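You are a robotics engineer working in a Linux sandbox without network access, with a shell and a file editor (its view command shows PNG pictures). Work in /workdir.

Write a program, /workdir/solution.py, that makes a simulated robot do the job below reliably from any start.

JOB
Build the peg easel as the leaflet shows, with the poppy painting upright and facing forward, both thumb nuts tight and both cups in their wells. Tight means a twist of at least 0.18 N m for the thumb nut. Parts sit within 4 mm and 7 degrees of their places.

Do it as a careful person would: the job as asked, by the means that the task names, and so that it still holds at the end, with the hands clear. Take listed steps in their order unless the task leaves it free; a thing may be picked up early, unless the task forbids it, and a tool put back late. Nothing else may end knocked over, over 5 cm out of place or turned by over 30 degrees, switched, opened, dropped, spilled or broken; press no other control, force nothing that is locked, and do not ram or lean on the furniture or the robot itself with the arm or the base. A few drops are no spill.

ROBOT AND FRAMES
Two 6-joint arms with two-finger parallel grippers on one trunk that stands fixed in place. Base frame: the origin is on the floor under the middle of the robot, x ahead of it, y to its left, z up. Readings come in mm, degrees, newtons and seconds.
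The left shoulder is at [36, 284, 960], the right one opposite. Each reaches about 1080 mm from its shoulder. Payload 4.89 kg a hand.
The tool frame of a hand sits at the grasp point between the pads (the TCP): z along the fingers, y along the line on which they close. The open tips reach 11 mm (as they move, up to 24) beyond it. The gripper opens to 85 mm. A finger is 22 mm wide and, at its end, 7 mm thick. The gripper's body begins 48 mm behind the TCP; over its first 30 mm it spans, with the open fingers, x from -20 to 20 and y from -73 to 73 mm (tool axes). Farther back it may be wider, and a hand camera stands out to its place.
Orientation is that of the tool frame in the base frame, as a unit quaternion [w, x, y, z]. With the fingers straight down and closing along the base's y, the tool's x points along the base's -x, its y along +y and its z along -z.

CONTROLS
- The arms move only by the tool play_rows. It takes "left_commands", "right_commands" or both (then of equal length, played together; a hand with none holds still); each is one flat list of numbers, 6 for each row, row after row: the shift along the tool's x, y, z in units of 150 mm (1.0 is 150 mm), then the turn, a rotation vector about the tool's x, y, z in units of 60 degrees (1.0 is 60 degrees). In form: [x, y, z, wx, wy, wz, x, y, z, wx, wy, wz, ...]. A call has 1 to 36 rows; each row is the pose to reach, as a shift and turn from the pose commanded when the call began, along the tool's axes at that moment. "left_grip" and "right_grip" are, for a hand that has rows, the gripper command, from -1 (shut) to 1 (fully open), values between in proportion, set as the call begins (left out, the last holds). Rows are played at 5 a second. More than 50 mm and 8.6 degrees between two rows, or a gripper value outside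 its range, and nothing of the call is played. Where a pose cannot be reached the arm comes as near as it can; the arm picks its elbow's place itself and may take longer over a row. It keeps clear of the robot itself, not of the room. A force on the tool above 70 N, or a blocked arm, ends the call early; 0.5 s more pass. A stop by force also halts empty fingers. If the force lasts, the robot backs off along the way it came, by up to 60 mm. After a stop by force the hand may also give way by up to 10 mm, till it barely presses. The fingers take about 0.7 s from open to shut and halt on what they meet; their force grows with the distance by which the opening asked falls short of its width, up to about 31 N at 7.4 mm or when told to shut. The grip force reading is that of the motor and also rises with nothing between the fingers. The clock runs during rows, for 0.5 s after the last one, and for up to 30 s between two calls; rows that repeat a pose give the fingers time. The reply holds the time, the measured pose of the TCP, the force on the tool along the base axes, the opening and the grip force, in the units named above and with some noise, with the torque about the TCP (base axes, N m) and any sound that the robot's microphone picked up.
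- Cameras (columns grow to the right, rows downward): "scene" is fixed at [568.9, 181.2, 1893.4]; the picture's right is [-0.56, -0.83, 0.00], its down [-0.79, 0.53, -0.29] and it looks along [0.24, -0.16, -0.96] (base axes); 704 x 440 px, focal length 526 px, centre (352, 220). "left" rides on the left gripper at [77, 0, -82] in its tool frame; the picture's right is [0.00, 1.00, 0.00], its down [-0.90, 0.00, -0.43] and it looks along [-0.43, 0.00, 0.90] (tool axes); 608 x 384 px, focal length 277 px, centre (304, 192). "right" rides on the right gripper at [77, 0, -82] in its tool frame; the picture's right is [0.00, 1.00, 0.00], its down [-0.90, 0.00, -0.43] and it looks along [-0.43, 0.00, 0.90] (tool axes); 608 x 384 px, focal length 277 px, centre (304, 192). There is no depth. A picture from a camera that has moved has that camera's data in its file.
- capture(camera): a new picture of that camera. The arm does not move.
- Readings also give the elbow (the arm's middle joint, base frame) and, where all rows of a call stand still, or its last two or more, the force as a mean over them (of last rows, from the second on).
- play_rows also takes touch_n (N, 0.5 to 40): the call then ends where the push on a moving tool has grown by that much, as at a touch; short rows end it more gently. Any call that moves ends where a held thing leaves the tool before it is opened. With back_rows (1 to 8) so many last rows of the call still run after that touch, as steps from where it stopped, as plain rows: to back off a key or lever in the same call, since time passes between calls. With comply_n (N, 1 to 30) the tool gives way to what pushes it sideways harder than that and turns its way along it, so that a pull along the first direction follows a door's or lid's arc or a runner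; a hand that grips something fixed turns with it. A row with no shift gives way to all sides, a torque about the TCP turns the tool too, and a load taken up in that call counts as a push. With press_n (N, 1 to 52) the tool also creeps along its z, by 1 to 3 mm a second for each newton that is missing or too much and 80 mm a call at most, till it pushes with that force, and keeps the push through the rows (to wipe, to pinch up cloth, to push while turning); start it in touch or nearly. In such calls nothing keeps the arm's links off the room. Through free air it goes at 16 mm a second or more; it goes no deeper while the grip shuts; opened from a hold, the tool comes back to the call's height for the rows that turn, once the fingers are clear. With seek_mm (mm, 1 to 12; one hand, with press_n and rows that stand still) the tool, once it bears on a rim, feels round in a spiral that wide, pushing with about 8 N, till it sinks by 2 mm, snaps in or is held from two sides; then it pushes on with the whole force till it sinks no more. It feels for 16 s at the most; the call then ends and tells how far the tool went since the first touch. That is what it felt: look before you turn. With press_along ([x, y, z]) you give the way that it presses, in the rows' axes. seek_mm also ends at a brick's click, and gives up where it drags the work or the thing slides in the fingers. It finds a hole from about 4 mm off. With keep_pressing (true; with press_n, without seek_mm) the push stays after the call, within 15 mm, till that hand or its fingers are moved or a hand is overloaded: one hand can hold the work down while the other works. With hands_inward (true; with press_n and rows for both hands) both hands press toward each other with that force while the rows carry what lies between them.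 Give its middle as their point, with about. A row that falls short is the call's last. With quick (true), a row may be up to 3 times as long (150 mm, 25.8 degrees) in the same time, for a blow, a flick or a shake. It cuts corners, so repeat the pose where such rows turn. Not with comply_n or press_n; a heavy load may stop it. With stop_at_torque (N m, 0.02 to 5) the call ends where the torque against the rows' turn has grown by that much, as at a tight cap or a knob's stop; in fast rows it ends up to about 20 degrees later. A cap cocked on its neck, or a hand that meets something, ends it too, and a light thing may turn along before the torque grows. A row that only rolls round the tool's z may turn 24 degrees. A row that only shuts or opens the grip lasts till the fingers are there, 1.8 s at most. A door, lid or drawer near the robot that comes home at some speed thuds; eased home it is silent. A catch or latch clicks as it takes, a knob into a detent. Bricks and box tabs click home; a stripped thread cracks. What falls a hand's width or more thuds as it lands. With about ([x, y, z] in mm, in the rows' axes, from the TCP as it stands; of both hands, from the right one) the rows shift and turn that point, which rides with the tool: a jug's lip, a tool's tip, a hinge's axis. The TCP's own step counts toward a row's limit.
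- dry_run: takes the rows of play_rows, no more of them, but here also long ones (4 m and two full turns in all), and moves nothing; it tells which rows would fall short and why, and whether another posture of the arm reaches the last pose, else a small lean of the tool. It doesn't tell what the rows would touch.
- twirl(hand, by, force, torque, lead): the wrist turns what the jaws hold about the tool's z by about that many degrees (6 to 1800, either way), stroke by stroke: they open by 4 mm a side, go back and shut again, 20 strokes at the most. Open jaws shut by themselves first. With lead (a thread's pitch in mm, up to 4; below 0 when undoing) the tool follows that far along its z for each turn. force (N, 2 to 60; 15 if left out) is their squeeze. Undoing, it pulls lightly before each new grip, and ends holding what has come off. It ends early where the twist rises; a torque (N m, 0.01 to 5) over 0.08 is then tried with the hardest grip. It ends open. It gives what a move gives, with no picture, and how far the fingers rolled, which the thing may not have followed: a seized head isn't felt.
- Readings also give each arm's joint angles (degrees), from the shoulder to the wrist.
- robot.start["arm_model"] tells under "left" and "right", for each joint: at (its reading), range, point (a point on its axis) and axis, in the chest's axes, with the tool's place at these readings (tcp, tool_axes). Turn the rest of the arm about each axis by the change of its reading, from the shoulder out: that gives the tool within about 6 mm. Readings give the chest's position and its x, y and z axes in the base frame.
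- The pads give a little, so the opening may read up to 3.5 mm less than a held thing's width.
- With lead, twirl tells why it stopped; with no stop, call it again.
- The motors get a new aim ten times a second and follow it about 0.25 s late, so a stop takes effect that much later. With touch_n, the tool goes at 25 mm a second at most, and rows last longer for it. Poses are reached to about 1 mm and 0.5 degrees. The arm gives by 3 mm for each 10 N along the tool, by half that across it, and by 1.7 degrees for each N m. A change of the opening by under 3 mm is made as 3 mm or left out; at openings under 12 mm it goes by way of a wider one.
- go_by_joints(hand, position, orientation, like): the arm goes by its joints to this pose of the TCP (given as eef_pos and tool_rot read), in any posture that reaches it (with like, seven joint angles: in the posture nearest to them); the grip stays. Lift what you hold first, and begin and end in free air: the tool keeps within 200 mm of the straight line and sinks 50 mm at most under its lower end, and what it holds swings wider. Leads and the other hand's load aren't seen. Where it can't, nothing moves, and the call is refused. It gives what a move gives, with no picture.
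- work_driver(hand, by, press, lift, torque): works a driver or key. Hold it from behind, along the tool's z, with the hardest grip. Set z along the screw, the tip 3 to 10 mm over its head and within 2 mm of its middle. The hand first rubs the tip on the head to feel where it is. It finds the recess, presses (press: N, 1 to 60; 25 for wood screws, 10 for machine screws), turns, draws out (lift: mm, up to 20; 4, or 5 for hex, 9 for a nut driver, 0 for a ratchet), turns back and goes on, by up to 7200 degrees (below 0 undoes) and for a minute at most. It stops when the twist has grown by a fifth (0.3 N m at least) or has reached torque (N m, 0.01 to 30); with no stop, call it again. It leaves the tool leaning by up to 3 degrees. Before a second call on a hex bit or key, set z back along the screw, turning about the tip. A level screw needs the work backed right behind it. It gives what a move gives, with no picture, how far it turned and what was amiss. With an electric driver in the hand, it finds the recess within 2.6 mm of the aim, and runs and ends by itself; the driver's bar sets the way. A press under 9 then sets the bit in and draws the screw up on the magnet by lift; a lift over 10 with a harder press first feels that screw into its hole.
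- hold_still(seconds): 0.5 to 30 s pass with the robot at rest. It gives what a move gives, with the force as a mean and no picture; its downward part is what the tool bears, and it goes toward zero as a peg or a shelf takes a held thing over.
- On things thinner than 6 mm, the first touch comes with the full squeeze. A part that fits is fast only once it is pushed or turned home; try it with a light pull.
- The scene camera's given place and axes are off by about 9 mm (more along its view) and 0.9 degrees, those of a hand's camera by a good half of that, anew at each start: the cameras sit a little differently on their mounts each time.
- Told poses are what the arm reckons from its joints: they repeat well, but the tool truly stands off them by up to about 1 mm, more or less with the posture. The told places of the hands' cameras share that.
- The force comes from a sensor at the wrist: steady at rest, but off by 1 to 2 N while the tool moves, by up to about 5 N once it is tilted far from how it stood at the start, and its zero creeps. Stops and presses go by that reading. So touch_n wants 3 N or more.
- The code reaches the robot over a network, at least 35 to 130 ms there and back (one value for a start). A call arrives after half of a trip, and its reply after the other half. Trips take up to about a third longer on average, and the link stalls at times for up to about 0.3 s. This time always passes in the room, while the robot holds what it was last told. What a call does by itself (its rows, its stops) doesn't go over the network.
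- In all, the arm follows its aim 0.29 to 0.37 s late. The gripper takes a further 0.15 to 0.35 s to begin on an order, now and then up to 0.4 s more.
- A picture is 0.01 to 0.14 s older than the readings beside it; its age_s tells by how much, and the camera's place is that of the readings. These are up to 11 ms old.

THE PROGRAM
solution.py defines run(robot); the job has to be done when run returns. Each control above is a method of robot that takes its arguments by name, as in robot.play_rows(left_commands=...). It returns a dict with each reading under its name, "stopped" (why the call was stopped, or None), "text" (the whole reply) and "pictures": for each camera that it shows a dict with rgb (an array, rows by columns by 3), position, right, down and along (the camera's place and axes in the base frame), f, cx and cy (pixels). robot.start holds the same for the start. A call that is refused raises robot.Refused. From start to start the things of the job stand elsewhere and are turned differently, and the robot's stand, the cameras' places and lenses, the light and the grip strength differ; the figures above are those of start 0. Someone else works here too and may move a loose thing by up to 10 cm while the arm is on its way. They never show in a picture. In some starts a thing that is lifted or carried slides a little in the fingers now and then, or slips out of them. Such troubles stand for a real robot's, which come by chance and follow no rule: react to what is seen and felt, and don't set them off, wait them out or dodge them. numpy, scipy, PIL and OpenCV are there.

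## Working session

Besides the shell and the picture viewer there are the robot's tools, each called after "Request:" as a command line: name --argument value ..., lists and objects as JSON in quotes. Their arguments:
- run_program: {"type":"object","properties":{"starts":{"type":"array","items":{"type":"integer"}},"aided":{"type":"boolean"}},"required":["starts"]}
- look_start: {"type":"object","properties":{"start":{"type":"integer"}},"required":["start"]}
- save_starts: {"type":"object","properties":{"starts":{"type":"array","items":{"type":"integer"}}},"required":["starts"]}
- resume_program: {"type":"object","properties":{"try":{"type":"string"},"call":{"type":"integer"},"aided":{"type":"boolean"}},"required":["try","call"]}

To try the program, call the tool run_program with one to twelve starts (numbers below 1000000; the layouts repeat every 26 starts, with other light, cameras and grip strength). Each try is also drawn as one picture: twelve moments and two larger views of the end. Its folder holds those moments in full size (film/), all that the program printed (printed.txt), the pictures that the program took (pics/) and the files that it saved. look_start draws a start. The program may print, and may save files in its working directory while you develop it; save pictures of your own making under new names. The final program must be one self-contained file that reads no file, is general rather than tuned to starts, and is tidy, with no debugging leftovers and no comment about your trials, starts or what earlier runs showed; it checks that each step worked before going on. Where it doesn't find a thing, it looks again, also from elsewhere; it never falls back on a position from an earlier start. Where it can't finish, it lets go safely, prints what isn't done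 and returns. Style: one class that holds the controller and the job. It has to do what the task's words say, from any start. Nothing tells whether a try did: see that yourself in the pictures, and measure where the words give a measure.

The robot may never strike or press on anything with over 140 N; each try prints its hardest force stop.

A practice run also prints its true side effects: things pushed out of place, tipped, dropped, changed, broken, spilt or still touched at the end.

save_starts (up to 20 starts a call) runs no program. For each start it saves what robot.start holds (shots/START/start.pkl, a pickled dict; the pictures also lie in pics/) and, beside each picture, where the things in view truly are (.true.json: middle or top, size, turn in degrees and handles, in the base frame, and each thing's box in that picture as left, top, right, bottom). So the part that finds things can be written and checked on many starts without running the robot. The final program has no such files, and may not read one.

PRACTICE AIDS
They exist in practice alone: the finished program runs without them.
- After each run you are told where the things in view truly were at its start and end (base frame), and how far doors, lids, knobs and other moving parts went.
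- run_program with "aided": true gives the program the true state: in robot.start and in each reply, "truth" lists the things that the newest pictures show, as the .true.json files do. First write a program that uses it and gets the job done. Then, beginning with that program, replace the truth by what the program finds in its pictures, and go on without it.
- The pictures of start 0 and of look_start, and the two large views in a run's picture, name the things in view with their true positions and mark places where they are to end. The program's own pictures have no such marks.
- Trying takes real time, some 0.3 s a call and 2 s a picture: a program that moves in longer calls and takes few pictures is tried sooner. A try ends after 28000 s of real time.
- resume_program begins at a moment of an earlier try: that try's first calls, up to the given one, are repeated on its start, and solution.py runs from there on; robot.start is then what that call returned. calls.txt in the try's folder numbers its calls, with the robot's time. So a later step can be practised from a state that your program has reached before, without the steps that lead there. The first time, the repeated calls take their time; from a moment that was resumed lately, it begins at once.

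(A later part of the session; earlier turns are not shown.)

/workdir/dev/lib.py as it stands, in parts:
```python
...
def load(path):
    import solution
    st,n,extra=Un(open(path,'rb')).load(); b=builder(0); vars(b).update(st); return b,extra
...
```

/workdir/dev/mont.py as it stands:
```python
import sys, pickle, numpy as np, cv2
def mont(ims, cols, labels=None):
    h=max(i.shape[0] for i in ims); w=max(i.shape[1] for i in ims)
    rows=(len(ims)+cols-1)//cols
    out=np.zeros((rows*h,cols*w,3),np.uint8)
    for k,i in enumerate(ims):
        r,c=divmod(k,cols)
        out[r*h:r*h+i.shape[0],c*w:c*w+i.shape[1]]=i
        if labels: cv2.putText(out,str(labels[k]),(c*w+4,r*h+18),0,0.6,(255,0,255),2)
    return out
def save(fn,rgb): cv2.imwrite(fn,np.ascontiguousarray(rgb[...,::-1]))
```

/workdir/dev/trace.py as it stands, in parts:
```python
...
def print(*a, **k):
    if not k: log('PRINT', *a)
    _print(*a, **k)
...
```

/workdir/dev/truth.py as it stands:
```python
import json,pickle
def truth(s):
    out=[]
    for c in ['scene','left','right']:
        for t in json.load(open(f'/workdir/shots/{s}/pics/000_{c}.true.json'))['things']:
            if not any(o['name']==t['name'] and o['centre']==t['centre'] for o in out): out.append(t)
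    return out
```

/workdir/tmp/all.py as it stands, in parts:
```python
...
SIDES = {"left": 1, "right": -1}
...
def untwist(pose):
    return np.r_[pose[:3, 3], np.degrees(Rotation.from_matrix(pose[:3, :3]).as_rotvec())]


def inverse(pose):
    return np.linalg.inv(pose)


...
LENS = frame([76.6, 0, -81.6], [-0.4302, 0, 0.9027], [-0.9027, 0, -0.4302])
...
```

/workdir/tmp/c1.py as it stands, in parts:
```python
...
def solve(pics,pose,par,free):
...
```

Request:
run_program --starts '[52,24,37,42,53,5]' --aided true

```text
start 52: the program ran to its end; ended at 54 s after 34 calls; force stops 0; side effects: none; picture: runs/038_start52/film.png
truly, at the start (base frame, mm): easel base middle [813.0, -14.0, 770.0], turned 0.0 degrees; easel upright middle [863.0, 205.0, 754.0], turned -90.0 degrees; easel peg middle [776.0, 379.0, 762.0], turned 1.0 degrees; dipper cup middle [703.0, 284.0, 759.0], turned 102.0 degrees; easel upright middle [863.0, 149.0, 754.0], turned -90.0 degrees; easel peg middle [819.0, 416.0, 748.0], turned 96.0 degrees; dipper cup middle [699.0, -348.0, 759.0], turned 149.0 degrees; canvas ledge middle [861.0, -203.0, 760.0], turned -1.0 degrees; poppy field painting middle [857.0, -387.0, 811.0], turned 179.0 degrees; top canvas holder middle [904.0, -294.0, 757.0], turned -1.0 degrees; head rail middle [900.0, 265.0, 754.0], turned 0.0 degrees; thumb nut middle [947.0, 404.0, 747.0], turned 102.0 degrees; thumb nut middle [882.0, 384.0, 747.0], turned 45.0 degrees; ledge parts board middle [859.0, -292.0, 753.0], turned -91.0 degrees; upright parts board middle [860.0, 245.0, 758.0], turned -90.0 degrees
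truly, at the end (base frame, mm): easel base middle [813.0, -14.0, 770.0], turned 0.0 degrees; easel upright middle [863.0, 205.0, 754.0], turned -90.0 degrees; easel peg middle [776.0, 379.0, 762.0], turned 1.0 degrees; dipper cup middle [703.0, 284.0, 759.0], turned 102.0 degrees; easel upright middle [863.0, 149.0, 754.0], turned -90.0 degrees; easel peg middle [819.0, 416.0, 748.0], turned 96.0 degrees; dipper cup middle [699.0, -348.0, 759.0], turned 149.0 degrees; canvas ledge middle [861.0, -203.0, 760.0], turned -1.0 degrees; poppy field painting middle [857.0, -387.0, 811.0], turned 179.0 degrees; top canvas holder middle [904.0, -294.0, 757.0], turned -1.0 degrees; head rail middle [900.0, 265.0, 754.0], turned 0.0 degrees; thumb nut middle [947.0, 404.0, 747.0], turned 102.0 degrees; thumb nut middle [882.0, 384.0, 747.0], turned 45.0 degrees; ledge parts board middle [859.0, -292.0, 753.0], turned -91.0 degrees

start 24: the program ran to its end; ended at 54 s after 32 calls; force stops 0; side effects: none; picture: runs/038_start24/film.png
truly, at the start (base frame, mm): easel base middle [874.0, -24.0, 770.0], turned -90.0 degrees; easel upright middle [863.0, 205.0, 754.0], turned -90.0 degrees; easel peg middle [732.0, 317.0, 754.0], turned 84.0 degrees; dipper cup middle [755.0, 270.0, 761.0], turned -90.0 degrees; easel upright middle [863.0, 149.0, 754.0], turned -90.0 degrees; easel peg middle [851.0, 301.0, 754.0], turned -122.0 degrees; dipper cup middle [746.0, -327.0, 761.0], turned -73.0 degrees; canvas ledge middle [860.0, -209.0, 760.0], turned -1.0 degrees; poppy field painting middle [856.0, -393.0, 811.0], turned 179.0 degrees; top canvas holder middle [904.0, -300.0, 757.0], turned -1.0 degrees; head rail middle [900.0, 265.0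, 754.0], turned 0.0 degrees; thumb nut middle [906.0, 381.0, 750.0], turned 111.0 degrees; thumb nut middle [798.0, 390.0, 747.0], turned 82.0 degrees; upright parts board middle [860.0, 245.0, 758.0], turned -90.0 degrees; ledge parts board middle [859.0, -298.0, 753.0], turned -91.0 degrees
truly, at the end (base frame, mm): easel base middle [874.0, -24.0, 770.0], turned -90.0 degrees; easel upright middle [863.0, 205.0, 754.0], turned -90.0 degrees; easel peg middle [732.0, 317.0, 754.0], turned 84.0 degrees; dipper cup middle [755.0, 270.0, 761.0], turned -90.0 degrees; easel upright middle [863.0, 149.0, 754.0], turned -90.0 degrees; easel peg middle [851.0, 301.0, 754.0], turned -122.0 degrees; dipper cup middle [746.0, -327.0, 761.0], turned -73.0 degrees; canvas ledge middle [860.0, -209.0, 760.0], turned -1.0 degrees; poppy field painting middle [856.0, -393.0, 811.0], turned 179.0 degrees; top canvas holder middle [904.0, -300.0, 757.0], turned -1.0 degrees; head rail middle [900.0, 265.0, 754.0], turned 0.0 degrees; thumb nut middle [906.0, 381.0, 750.0], turned 111.0 degrees; thumb nut middle [798.0, 390.0, 747.0], turned 82.0 degrees; ledge parts board middle [859.0, -298.0, 753.0], turned -91.0 degrees

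start 37: the program ran to its end; ended at 49 s after 29 calls; force stops 0; side effects: none; picture: runs/038_start37/film.png
truly, at the start (base frame, mm): easel base middle [832.0, -27.0, 770.0], turned -90.0 degrees; easel upright middle [813.0, 205.0, 754.0], turned -90.0 degrees; easel peg middle [870.0, 305.0, 754.0], turned -79.0 degrees; dipper cup middle [690.0, 269.0, 761.0], turned -143.0 degrees; easel upright middle [813.0, 149.0, 754.0], turned -90.0 degrees; easel peg middle [845.0, 368.0, 754.0], turned -111.0 degrees; dipper cup middle [692.0, -294.0, 761.0], turned 56.0 degrees; canvas ledge middle [781.0, -213.0, 760.0], turned 6.0 degrees; poppy field painting middle [800.0, -396.0, 811.0], turned -174.0 degrees; top canvas holder middle [835.0, -298.0, 757.0], turned 6.0 degrees; head rail middle [850.0, 265.0, 754.0], turned 0.0 degrees; thumb nut middle [702.0, 327.0, 753.0], turned -106.0 degrees; thumb nut middle [915.0, 383.0, 750.0], turned -51.0 degrees; upright parts board middle [810.0, 245.0, 758.0], turned -90.0 degrees; ledge parts board middle [790.0, -301.0, 753.0], turned -84.0 degrees
truly, at the end (base frame, mm): easel base middle [832.0, -27.0, 770.0], turned -90.0 degrees; easel upright middle [813.0, 205.0, 754.0], turned -90.0 degrees; easel peg middle [870.0, 305.0, 754.0], turned -79.0 degrees; dipper cup middle [690.0, 269.0, 761.0], turned -143.0 degrees; easel upright middle [813.0, 149.0, 754.0], turned -90.0 degrees; easel peg middle [845.0, 368.0, 754.0], turned -111.0 degrees; dipper cup middle [692.0, -294.0, 761.0], turned 56.0 degrees; canvas ledge middle [781.0, -213.0, 760.0], turned 6.0 degrees; poppy field painting middle [800.0, -396.0, 811.0], turned -174.0 degrees; top canvas holder middle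 [835.0, -298.0, 757.0], turned 6.0 degrees; head rail middle [850.0, 265.0, 754.0], turned 0.0 degrees; thumb nut middle [702.0, 327.0, 753.0], turned -106.0 degrees; thumb nut middle [915.0, 383.0, 750.0], turned -51.0 degrees; ledge parts board middle [790.0, -301.0, 753.0], turned -84.0 degrees

start 42: the program ran to its end; ended at 45 s after 26 calls; force stops 0; side effects: none; picture: runs/038_start42/film.png
truly, at the start (base frame, mm): easel base middle [919.0, -130.0, 770.0], turned -90.0 degrees; easel upright middle [913.0, 105.0, 754.0], turned -90.0 degrees; easel peg middle [764.0, 290.0, 762.0], turned -35.0 degrees; dipper cup middle [805.0, 170.0, 761.0], turned -90.0 degrees; easel upright middle [913.0, 49.0, 754.0], turned -90.0 degrees; easel peg middle [889.0, 287.0, 762.0], turned 15.0 degrees; dipper cup middle [765.0, -309.0, 759.0], turned 117.0 degrees; canvas ledge middle [922.0, -303.0, 760.0], turned 3.0 degrees; poppy field painting middle [931.0, -487.0, 811.0], turned -177.0 degrees; top canvas holder middle [971.0, -391.0, 757.0], turned 3.0 degrees; head rail middle [950.0, 165.0, 754.0], turned 0.0 degrees; thumb nut middle [809.0, 222.0, 753.0], turned -52.0 degrees; thumb nut middle [952.0, 293.0, 747.0], turned -143.0 degrees
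truly, at the end (base frame, mm): easel base middle [919.0, -130.0, 770.0], turned -90.0 degrees; easel upright middle [913.0, 105.0, 754.0], turned -90.0 degrees; easel peg middle [764.0, 290.0, 762.0], turned -35.0 degrees; dipper cup middle [805.0, 170.0, 761.0], turned -90.0 degrees; easel upright middle [913.0, 49.0, 754.0], turned -90.0 degrees; easel peg middle [889.0, 287.0, 762.0], turned 15.0 degrees; dipper cup middle [765.0, -309.0, 759.0], turned 117.0 degrees; canvas ledge middle [922.0, -303.0, 760.0], turned 3.0 degrees; poppy field painting middle [931.0, -487.0, 811.0], turned -177.0 degrees; top canvas holder middle [971.0, -391.0, 757.0], turned 3.0 degrees; head rail middle [950.0, 165.0, 754.0], turned 0.0 degrees; thumb nut middle [809.0, 222.0, 753.0], turned -52.0 degrees; thumb nut middle [952.0, 293.0, 747.0], turned -143.0 degrees; ledge parts board middle [926.0, -392.0, 753.0], turned -87.0 degrees

start 53: the program ran to its end; ended at 49 s after 28 calls; force stops 0; side effects: none; picture: runs/038_start53/film.png
truly, at the start (base frame, mm): easel base middle [796.0, -116.0, 770.0], turned 6.0 degrees; easel upright middle [813.0, 105.0, 754.0], turned -90.0 degrees; easel peg middle [651.0, 220.0, 749.0], turned 39.0 degrees; dipper cup middle [654.0, 153.0, 760.0], turned 104.0 degrees; easel upright middle [813.0, 49.0, 754.0], turned -90.0 degrees; easel peg middle [872.0, 261.0, 754.0], turned -94.0 degrees; dipper cup middle [658.0, -351.0, 760.0], turned -83.0 degrees; canvas ledge middle [817.0, -304.0, 760.0], turned -4.0 degrees; poppy field painting middle [805.0, -487.0, 811.0], turned 176.0 degrees; top canvas holder middle [856.0, -397.0, 757.0], turned -4.0 degrees; head rail middle [850.0, 165.0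, 754.0], turned 0.0 degrees; thumb nut middle [826.0, 219.0, 753.0], turned -23.0 degrees; thumb nut middle [782.0, 289.0, 747.0], turned 50.0 degrees; ledge parts board middle [812.0, -393.0, 753.0], turned -94.0 degrees; upright parts board middle [810.0, 145.0, 758.0], turned -90.0 degrees
truly, at the end (base frame, mm): easel base middle [796.0, -116.0, 770.0], turned 6.0 degrees; easel upright middle [813.0, 105.0, 754.0], turned -90.0 degrees; easel peg middle [651.0, 220.0, 749.0], turned 39.0 degrees; dipper cup middle [654.0, 153.0, 760.0], turned 104.0 degrees; easel upright middle [813.0, 49.0, 754.0], turned -90.0 degrees; easel peg middle [872.0, 261.0, 754.0], turned -94.0 degrees; dipper cup middle [658.0, -351.0, 760.0], turned -83.0 degrees; canvas ledge middle [817.0, -304.0, 760.0], turned -4.0 degrees; poppy field painting middle [805.0, -487.0, 811.0], turned 176.0 degrees; top canvas holder middle [856.0, -397.0, 757.0], turned -4.0 degrees; head rail middle [850.0, 165.0, 754.0], turned 0.0 degrees; thumb nut middle [826.0, 219.0, 753.0], turned -23.0 degrees; thumb nut middle [782.0, 289.0, 747.0], turned 50.0 degrees; ledge parts board middle [812.0, -393.0, 753.0], turned -94.0 degrees

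start 5: the program ran to its end; ended at 51 s after 30 calls; force stops 0; side effects: none; picture: runs/038_start5/film.png
truly, at the start (base frame, mm): easel base middle [845.0, -72.0, 770.0], turned -92.0 degrees; easel upright middle [813.0, 155.0, 754.0], turned -90.0 degrees; easel peg middle [886.0, 337.0, 762.0], turned -130.0 degrees; dipper cup middle [736.0, 234.0, 761.0], turned 75.0 degrees; easel upright middle [813.0, 99.0, 754.0], turned -90.0 degrees; easel peg middle [658.0, 239.0, 749.0], turned -51.0 degrees; dipper cup middle [672.0, -380.0, 761.0], turned 176.0 degrees; canvas ledge middle [834.0, -258.0, 760.0], turned 6.0 degrees; poppy field painting middle [805.0, -443.0, 811.0], turned 177.0 degrees; top canvas holder middle [812.0, -365.0, 757.0], turned 14.0 degrees; head rail middle [850.0, 215.0, 754.0], turned 0.0 degrees; thumb nut middle [764.0, 343.0, 747.0], turned 46.0 degrees; thumb nut middle [694.0, 314.0, 753.0], turned 165.0 degrees; ledge parts board middle [810.0, -348.0, 753.0], turned -93.0 degrees
truly, at the end (base frame, mm): easel base middle [845.0, -72.0, 770.0], turned -92.0 degrees; easel upright middle [813.0, 155.0, 754.0], turned -90.0 degrees; easel peg middle [886.0, 337.0, 762.0], turned -130.0 degrees; dipper cup middle [736.0, 234.0, 761.0], turned 75.0 degrees; easel upright middle [813.0, 99.0, 754.0], turned -90.0 degrees; easel peg middle [658.0, 239.0, 749.0], turned -51.0 degrees; dipper cup middle [672.0, -380.0, 761.0], turned 176.0 degrees; canvas ledge middle [834.0, -258.0, 760.0], turned 6.0 degrees; poppy field painting middle [805.0, -443.0, 811.0], turned 177.0 degrees; top canvas holder middle [812.0, -365.0, 757.0], turned 14.0 degrees; head rail middle [850.0, 215.0,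 754.0], turned 0.0 degrees; thumb nut middle [764.0, 343.0, 747.0], turned 46.0 degrees; thumb nut middle [694.0, 314.0, 753.0], turned 165.0 degrees; ledge parts board middle [810.0, -348.0, 753.0], turned -93.0 degrees
```

```bash
cd /workdir; export OMP_NUM_THREADS=1 OPENBLAS_NUM_THREADS=1; cat > tmp/q4.py <<'E'
exec(open('/workdir/dev/lib.py').read())
for f in sorted(glob.glob('/workdir/runs/038_*/rows.pkl')):
    rows=pickle.load(open(f,'rb'))
    for side in SIDES:
        R=[(t,e) for s,t,e in rows if s==side]
        D=np.array([untwist(inverse(t)@e@LENS) for t,e in R])
        A=np.vstack([np.c_[t[:3,:3],np.eye(3)] for t,e in R]); y=np.concatenate([(e@LENS-t)[:3,3] for t,e in R])
        x=np.linalg.solve(A.T@A+np.diag([.02]*3+[.2]*3),A.T@y)
        print(f[14:26],side,len(R),'cam-frame b',x[:3].round(1),'base a',x[3:].round(1),'res',(A@x-y).std().round(2),'mean',D.mean(0).round(2),'sd',D.std(0).round(2))
E
python3 tmp/q4.py
```

```text
038_start24/ left 6 cam-frame b [-0.2  0.4  0.2] base a [ 0.4 -0.1  0.1] res 0.13 mean [-0.22  0.6   0.16  0.07 -0.06  0.13] sd [0.4  0.24 0.12 0.03 0.07 0.04]
038_start24/ right 6 cam-frame b [-0.   0.  -1.8] base a [0.2 0.3 0.2] res 0.14 mean [ 0.08  0.18 -2.02  0.02 -0.05  0.1 ] sd [0.22 0.29 0.14 0.05 0.04 0.04]
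038_start37/ left 6 cam-frame b [ 0.   0.3 -0. ] base a [0.1 0.8 0.2] res 0.16 mean [ 0.4   0.43 -0.2   0.04 -0.   -0.08] sd [0.41 0.63 0.22 0.04 0.08 0.07]
038_start37/ right 6 cam-frame b [-0.1  0.3  0.2] base a [-0.5 -0.   0.2] res 0.15 mean [-0.08  0.14 -0.06  0.07  0.03 -0.08] sd [0.34 0.33 0.17 0.07 0.08 0.06]
038_start42/ left 6 cam-frame b [-0.1  0.4  0.1] base a [ 0.1 -0.6  0.1] res 0.17 mean [-0.36  0.45  0.09  0.01  0.04 -0.02] sd [0.27 0.5  0.26 0.04 0.03 0.05]
038_start42/ right 6 cam-frame b [-0.   0.2  0.2] base a [0.5 0.1 0.2] res 0.16 mean [-0.    0.45  0.12  0.    0.05  0.02] sd [0.34 0.33 0.24 0.02 0.07 0.02]
038_start5/r left 6 cam-frame b [0.1 1.5 0.1] base a [ 0.4 -0.7  0.1] res 0.2 mean [-0.18  1.66  0.17  0.01 -0.02  0.08] sd [0.42 0.69 0.28 0.06 0.04 0.04]
038_start5/r right 6 cam-frame b [0.  0.4 0.2] base a [0.1 0.2 0.1] res 0.16 mean [ 0.11  0.46  0.12  0.04 -0.02  0.08] sd [0.14 0.3  0.17 0.07 0.07 0.05]
038_start52/ left 6 cam-frame b [ 0.1  2.8 -0.3] base a [ 0.6  0.2 -0.4] res 0.19 mean [ 0.21  2.94  0.11  0.02  0.02 -0.03] sd [0.54 0.37 0.24 0.05 0.02 0.04]
038_start52/ right 6 cam-frame b [0.1 0.3 0.2] base a [0.  0.2 0.2] res 0.16 mean [ 0.13  0.35 -0.    0.01  0.02 -0.05] sd [0.11 0.25 0.19 0.04 0.06 0.04]
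038_start53/ left 6 cam-frame b [-0.1  0.5 -0.4] base a [-0.3  0.8 -0.3] res 0.22 mean [ 0.28  0.25 -0.24  0.01  0.04 -0.08] sd [0.49 0.78 0.17 0.07 0.07 0.06]
038_start53/ right 6 cam-frame b [-0.1  0.3  0.3] base a [-0.4 -0.2  0.4] res 0.15 mean [-0.14  0.34 -0.2  -0.01  0.04 -0.06] sd [0.31 0.33 0.15 0.09 0.04 0.05]
```

```bash
cd /workdir; grep -n "leant" runs/036_start60/log.txt | head -3 | cut -c1-300; n=$(grep -n "leant" runs/036_start60/log.txt | head -1 | cut -d: -f1); sed -n "$((n-40)),$((n+12))p" runs/036_start60/log.txt | grep -v "pegs " | cut -c1-220; tail -30 runs/036_start60/calls.txt | head -12; ls runs/036_start60/film
```

```text
442:[855] SETBACK in travel : the right arm was stopped: the arm leant on something
443:[855] PRINT Setback: the right arm was stopped: the arm leant on something.
444:[856] SETBACK in recover : the right arm was stopped: the arm leant on something
[792]     l  {'stop_at_torque': 0.12, 'left_grip': -0.51} pos [ 710.   -54.6 1038. ] F [-1.6  1.7  1. ] T [-0.04 -0.22 -0.16] gap 25.2 stopped in row 10 (left hand): the torque grew by the amount asked 
[792]      stroke t 1582.2 j -1.4 Tz 0.158 other F [-1.4  1.8  1.2]
[793]     l twirl {'hand': 'left', 'by': 360, 'force': 15, 'torque': 0.27, 'lead': 0.0} pos [ 710.5  -54.5 1037.9] F [-1.5  0.3  0.2] T [-0.01 -0.19  0.03] gap 38.4 the twist at the wrist rose to the torque asked for {'f
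[800]   tightened True t 1623.7
[806]   fit base [ 1.22 -0.75 -0.04  0.13  0.05  0.72] part [ 0.92  0.02 -0.64 -0.31 -0.24 -0.02] like [0.89 0.91 0.84 0.88] tops [-0.5  1.3 -0. ] [-0.2  0.4  0. ]
[806] EXAMINED nut like 0.88 height -0.6 miss [0.8] lean 1.3 HOME
[806]     TRUE thumb nut [714.0, -56.0, 1017.0] -84.0 12 on mast [ 57.9   1.2 262.9]
[806]     TRUE thumb nut [688.0, -172.0, 1017.0] 19.0 12 on mast [-61.    0.5 262.8]
[806] === install cup t 1634.5 real 2248
[814] inspect right cup [ 657.02 -402.55  760.98] yaw 0.5 tilt 0.5 like 0.83 3
[814] grasp right cup cost 2.7 open 48 tip [-1.39  0.   15.39] z [-0.17  0.   -0.98] x [-0.98  0.    0.17] 
[817]   last look cup [0.77 0.8  0.81 0.81] points 30
[819]     r  {'touch_n': 6} pos [ 660.6 -403.8  783.6] F [ 0.2 -1.9  0. ] T [ 0.29  0.04 -0.01] gap 48.4  
[820]     r  {'right_grip': -1.0} pos [ 660.6 -403.9  783.7] F [ 0.1 -1.4  0. ] T [0.23 0.02 0.  ] gap 34.5  
[822]   grip like 0.78 change [ 0.34  0.07  0.25 -0.52 -0.55 -0.09]
[825]   grip like 0.61 change [-0.04  0.08 -0.04  0.25  0.25  0.05]
[831]   fit base [ 0.04 -0.02 -0.1   0.07 -0.06  0.01] part [ 0.08 -0.09 -0.08  0.01  0.06 -0.  ] like [0.83 0.9  0.64 0.57] tops [ 0.4  0.4 -0. ] [ 0.1  0.1 -0. ]
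[842]   fit base [ 0.02 -0.06 -0.15 -0.   -0.03  0.02] part [ 0.02  0.01 -0.04 -0.01 -0.01 -0.  ] like [0.84 0.67 0.9  0.6  0.47 0.58] tops [ 0.8 -0.   0.1] [ 0.6 -0.   0.1]
[842]   aligned [-0.15  0.15  0.7   0.01  0.47 -0.04]
[844]     r  {'touch_n': 4} pos [ 829.5 -191.2  797.7] F [-0.5 -1.7  0.6] T [ 0.27 -0.1   0.01] gap 34.5 stopped in row 11 (right hand): TOUCH 
[844]   entered True -0.3
[852]   fit base [0.88 0.33 0.29 0.05 0.05 0.06] part [ 0.1  -0.29  0.08 -0.25 -0.17  0.  ] like [0.81 0.85 0.82 0.76] tops [0. 0. 0.] [-0.  0.  0.]
[852] EXAMINED cup like 0.82 height 0.1 miss [0.4] lean 0.6 HOME
[852]     TRUE dipper cup [703.0, 160.0, 761.0] -84.0 0 on mast [266.3 109.9  23.7]
[852]     TRUE dipper cup [828.0, -189.0, 775.0] -179.0 0 on mast [-46.7 -87.4  -3.4]
[852] === install cup t 1727.4 real 2355
[855] SETBACK in travel : the right arm was stopped: the arm leant on something
[855] PRINT Setback: the right arm was stopped: the arm leant on something.
[856] SETBACK in recover : the right arm was stopped: the arm leant on something
[856] PRINT Setback: the right arm was stopped: the arm leant on something.
[867] inspect right base [ 761.18 -127.05  769.6 ] yaw 77.3 tilt 0.2 like 0.84 2
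[867] === install cup t 1767.0 real 2391
[870] SETBACK in travel : the right arm was stopped: the arm leant on something
[870] PRINT Setback: the right arm was stopped: the arm leant on something.
[871] SETBACK in recover : the right arm was stopped: the arm leant on something
[871] PRINT Setback: the right arm was stopped: the arm leant on something.
871 1780.4 s play_rows
872 1786.3 s play_rows
873 1787.8 s play_rows
874 1791.8 s play_rows
875 1794.9 s play_rows
876 1795.0 s capture
877 1799.6 s play_rows
878 1802.5 s play_rows
879 1804.4 s play_rows
880 1804.4 s capture
881 1808.3 s play_rows
882 1811.3 s play_rows
00_0s.png
01_79s.png
02_119s.png
03_197s.png
04_322s.png
05_449s.png
06_698s.png
07_914s.png
08_1129s.png
09_1396s.png
10_1632s.png
11_1863s.png
```

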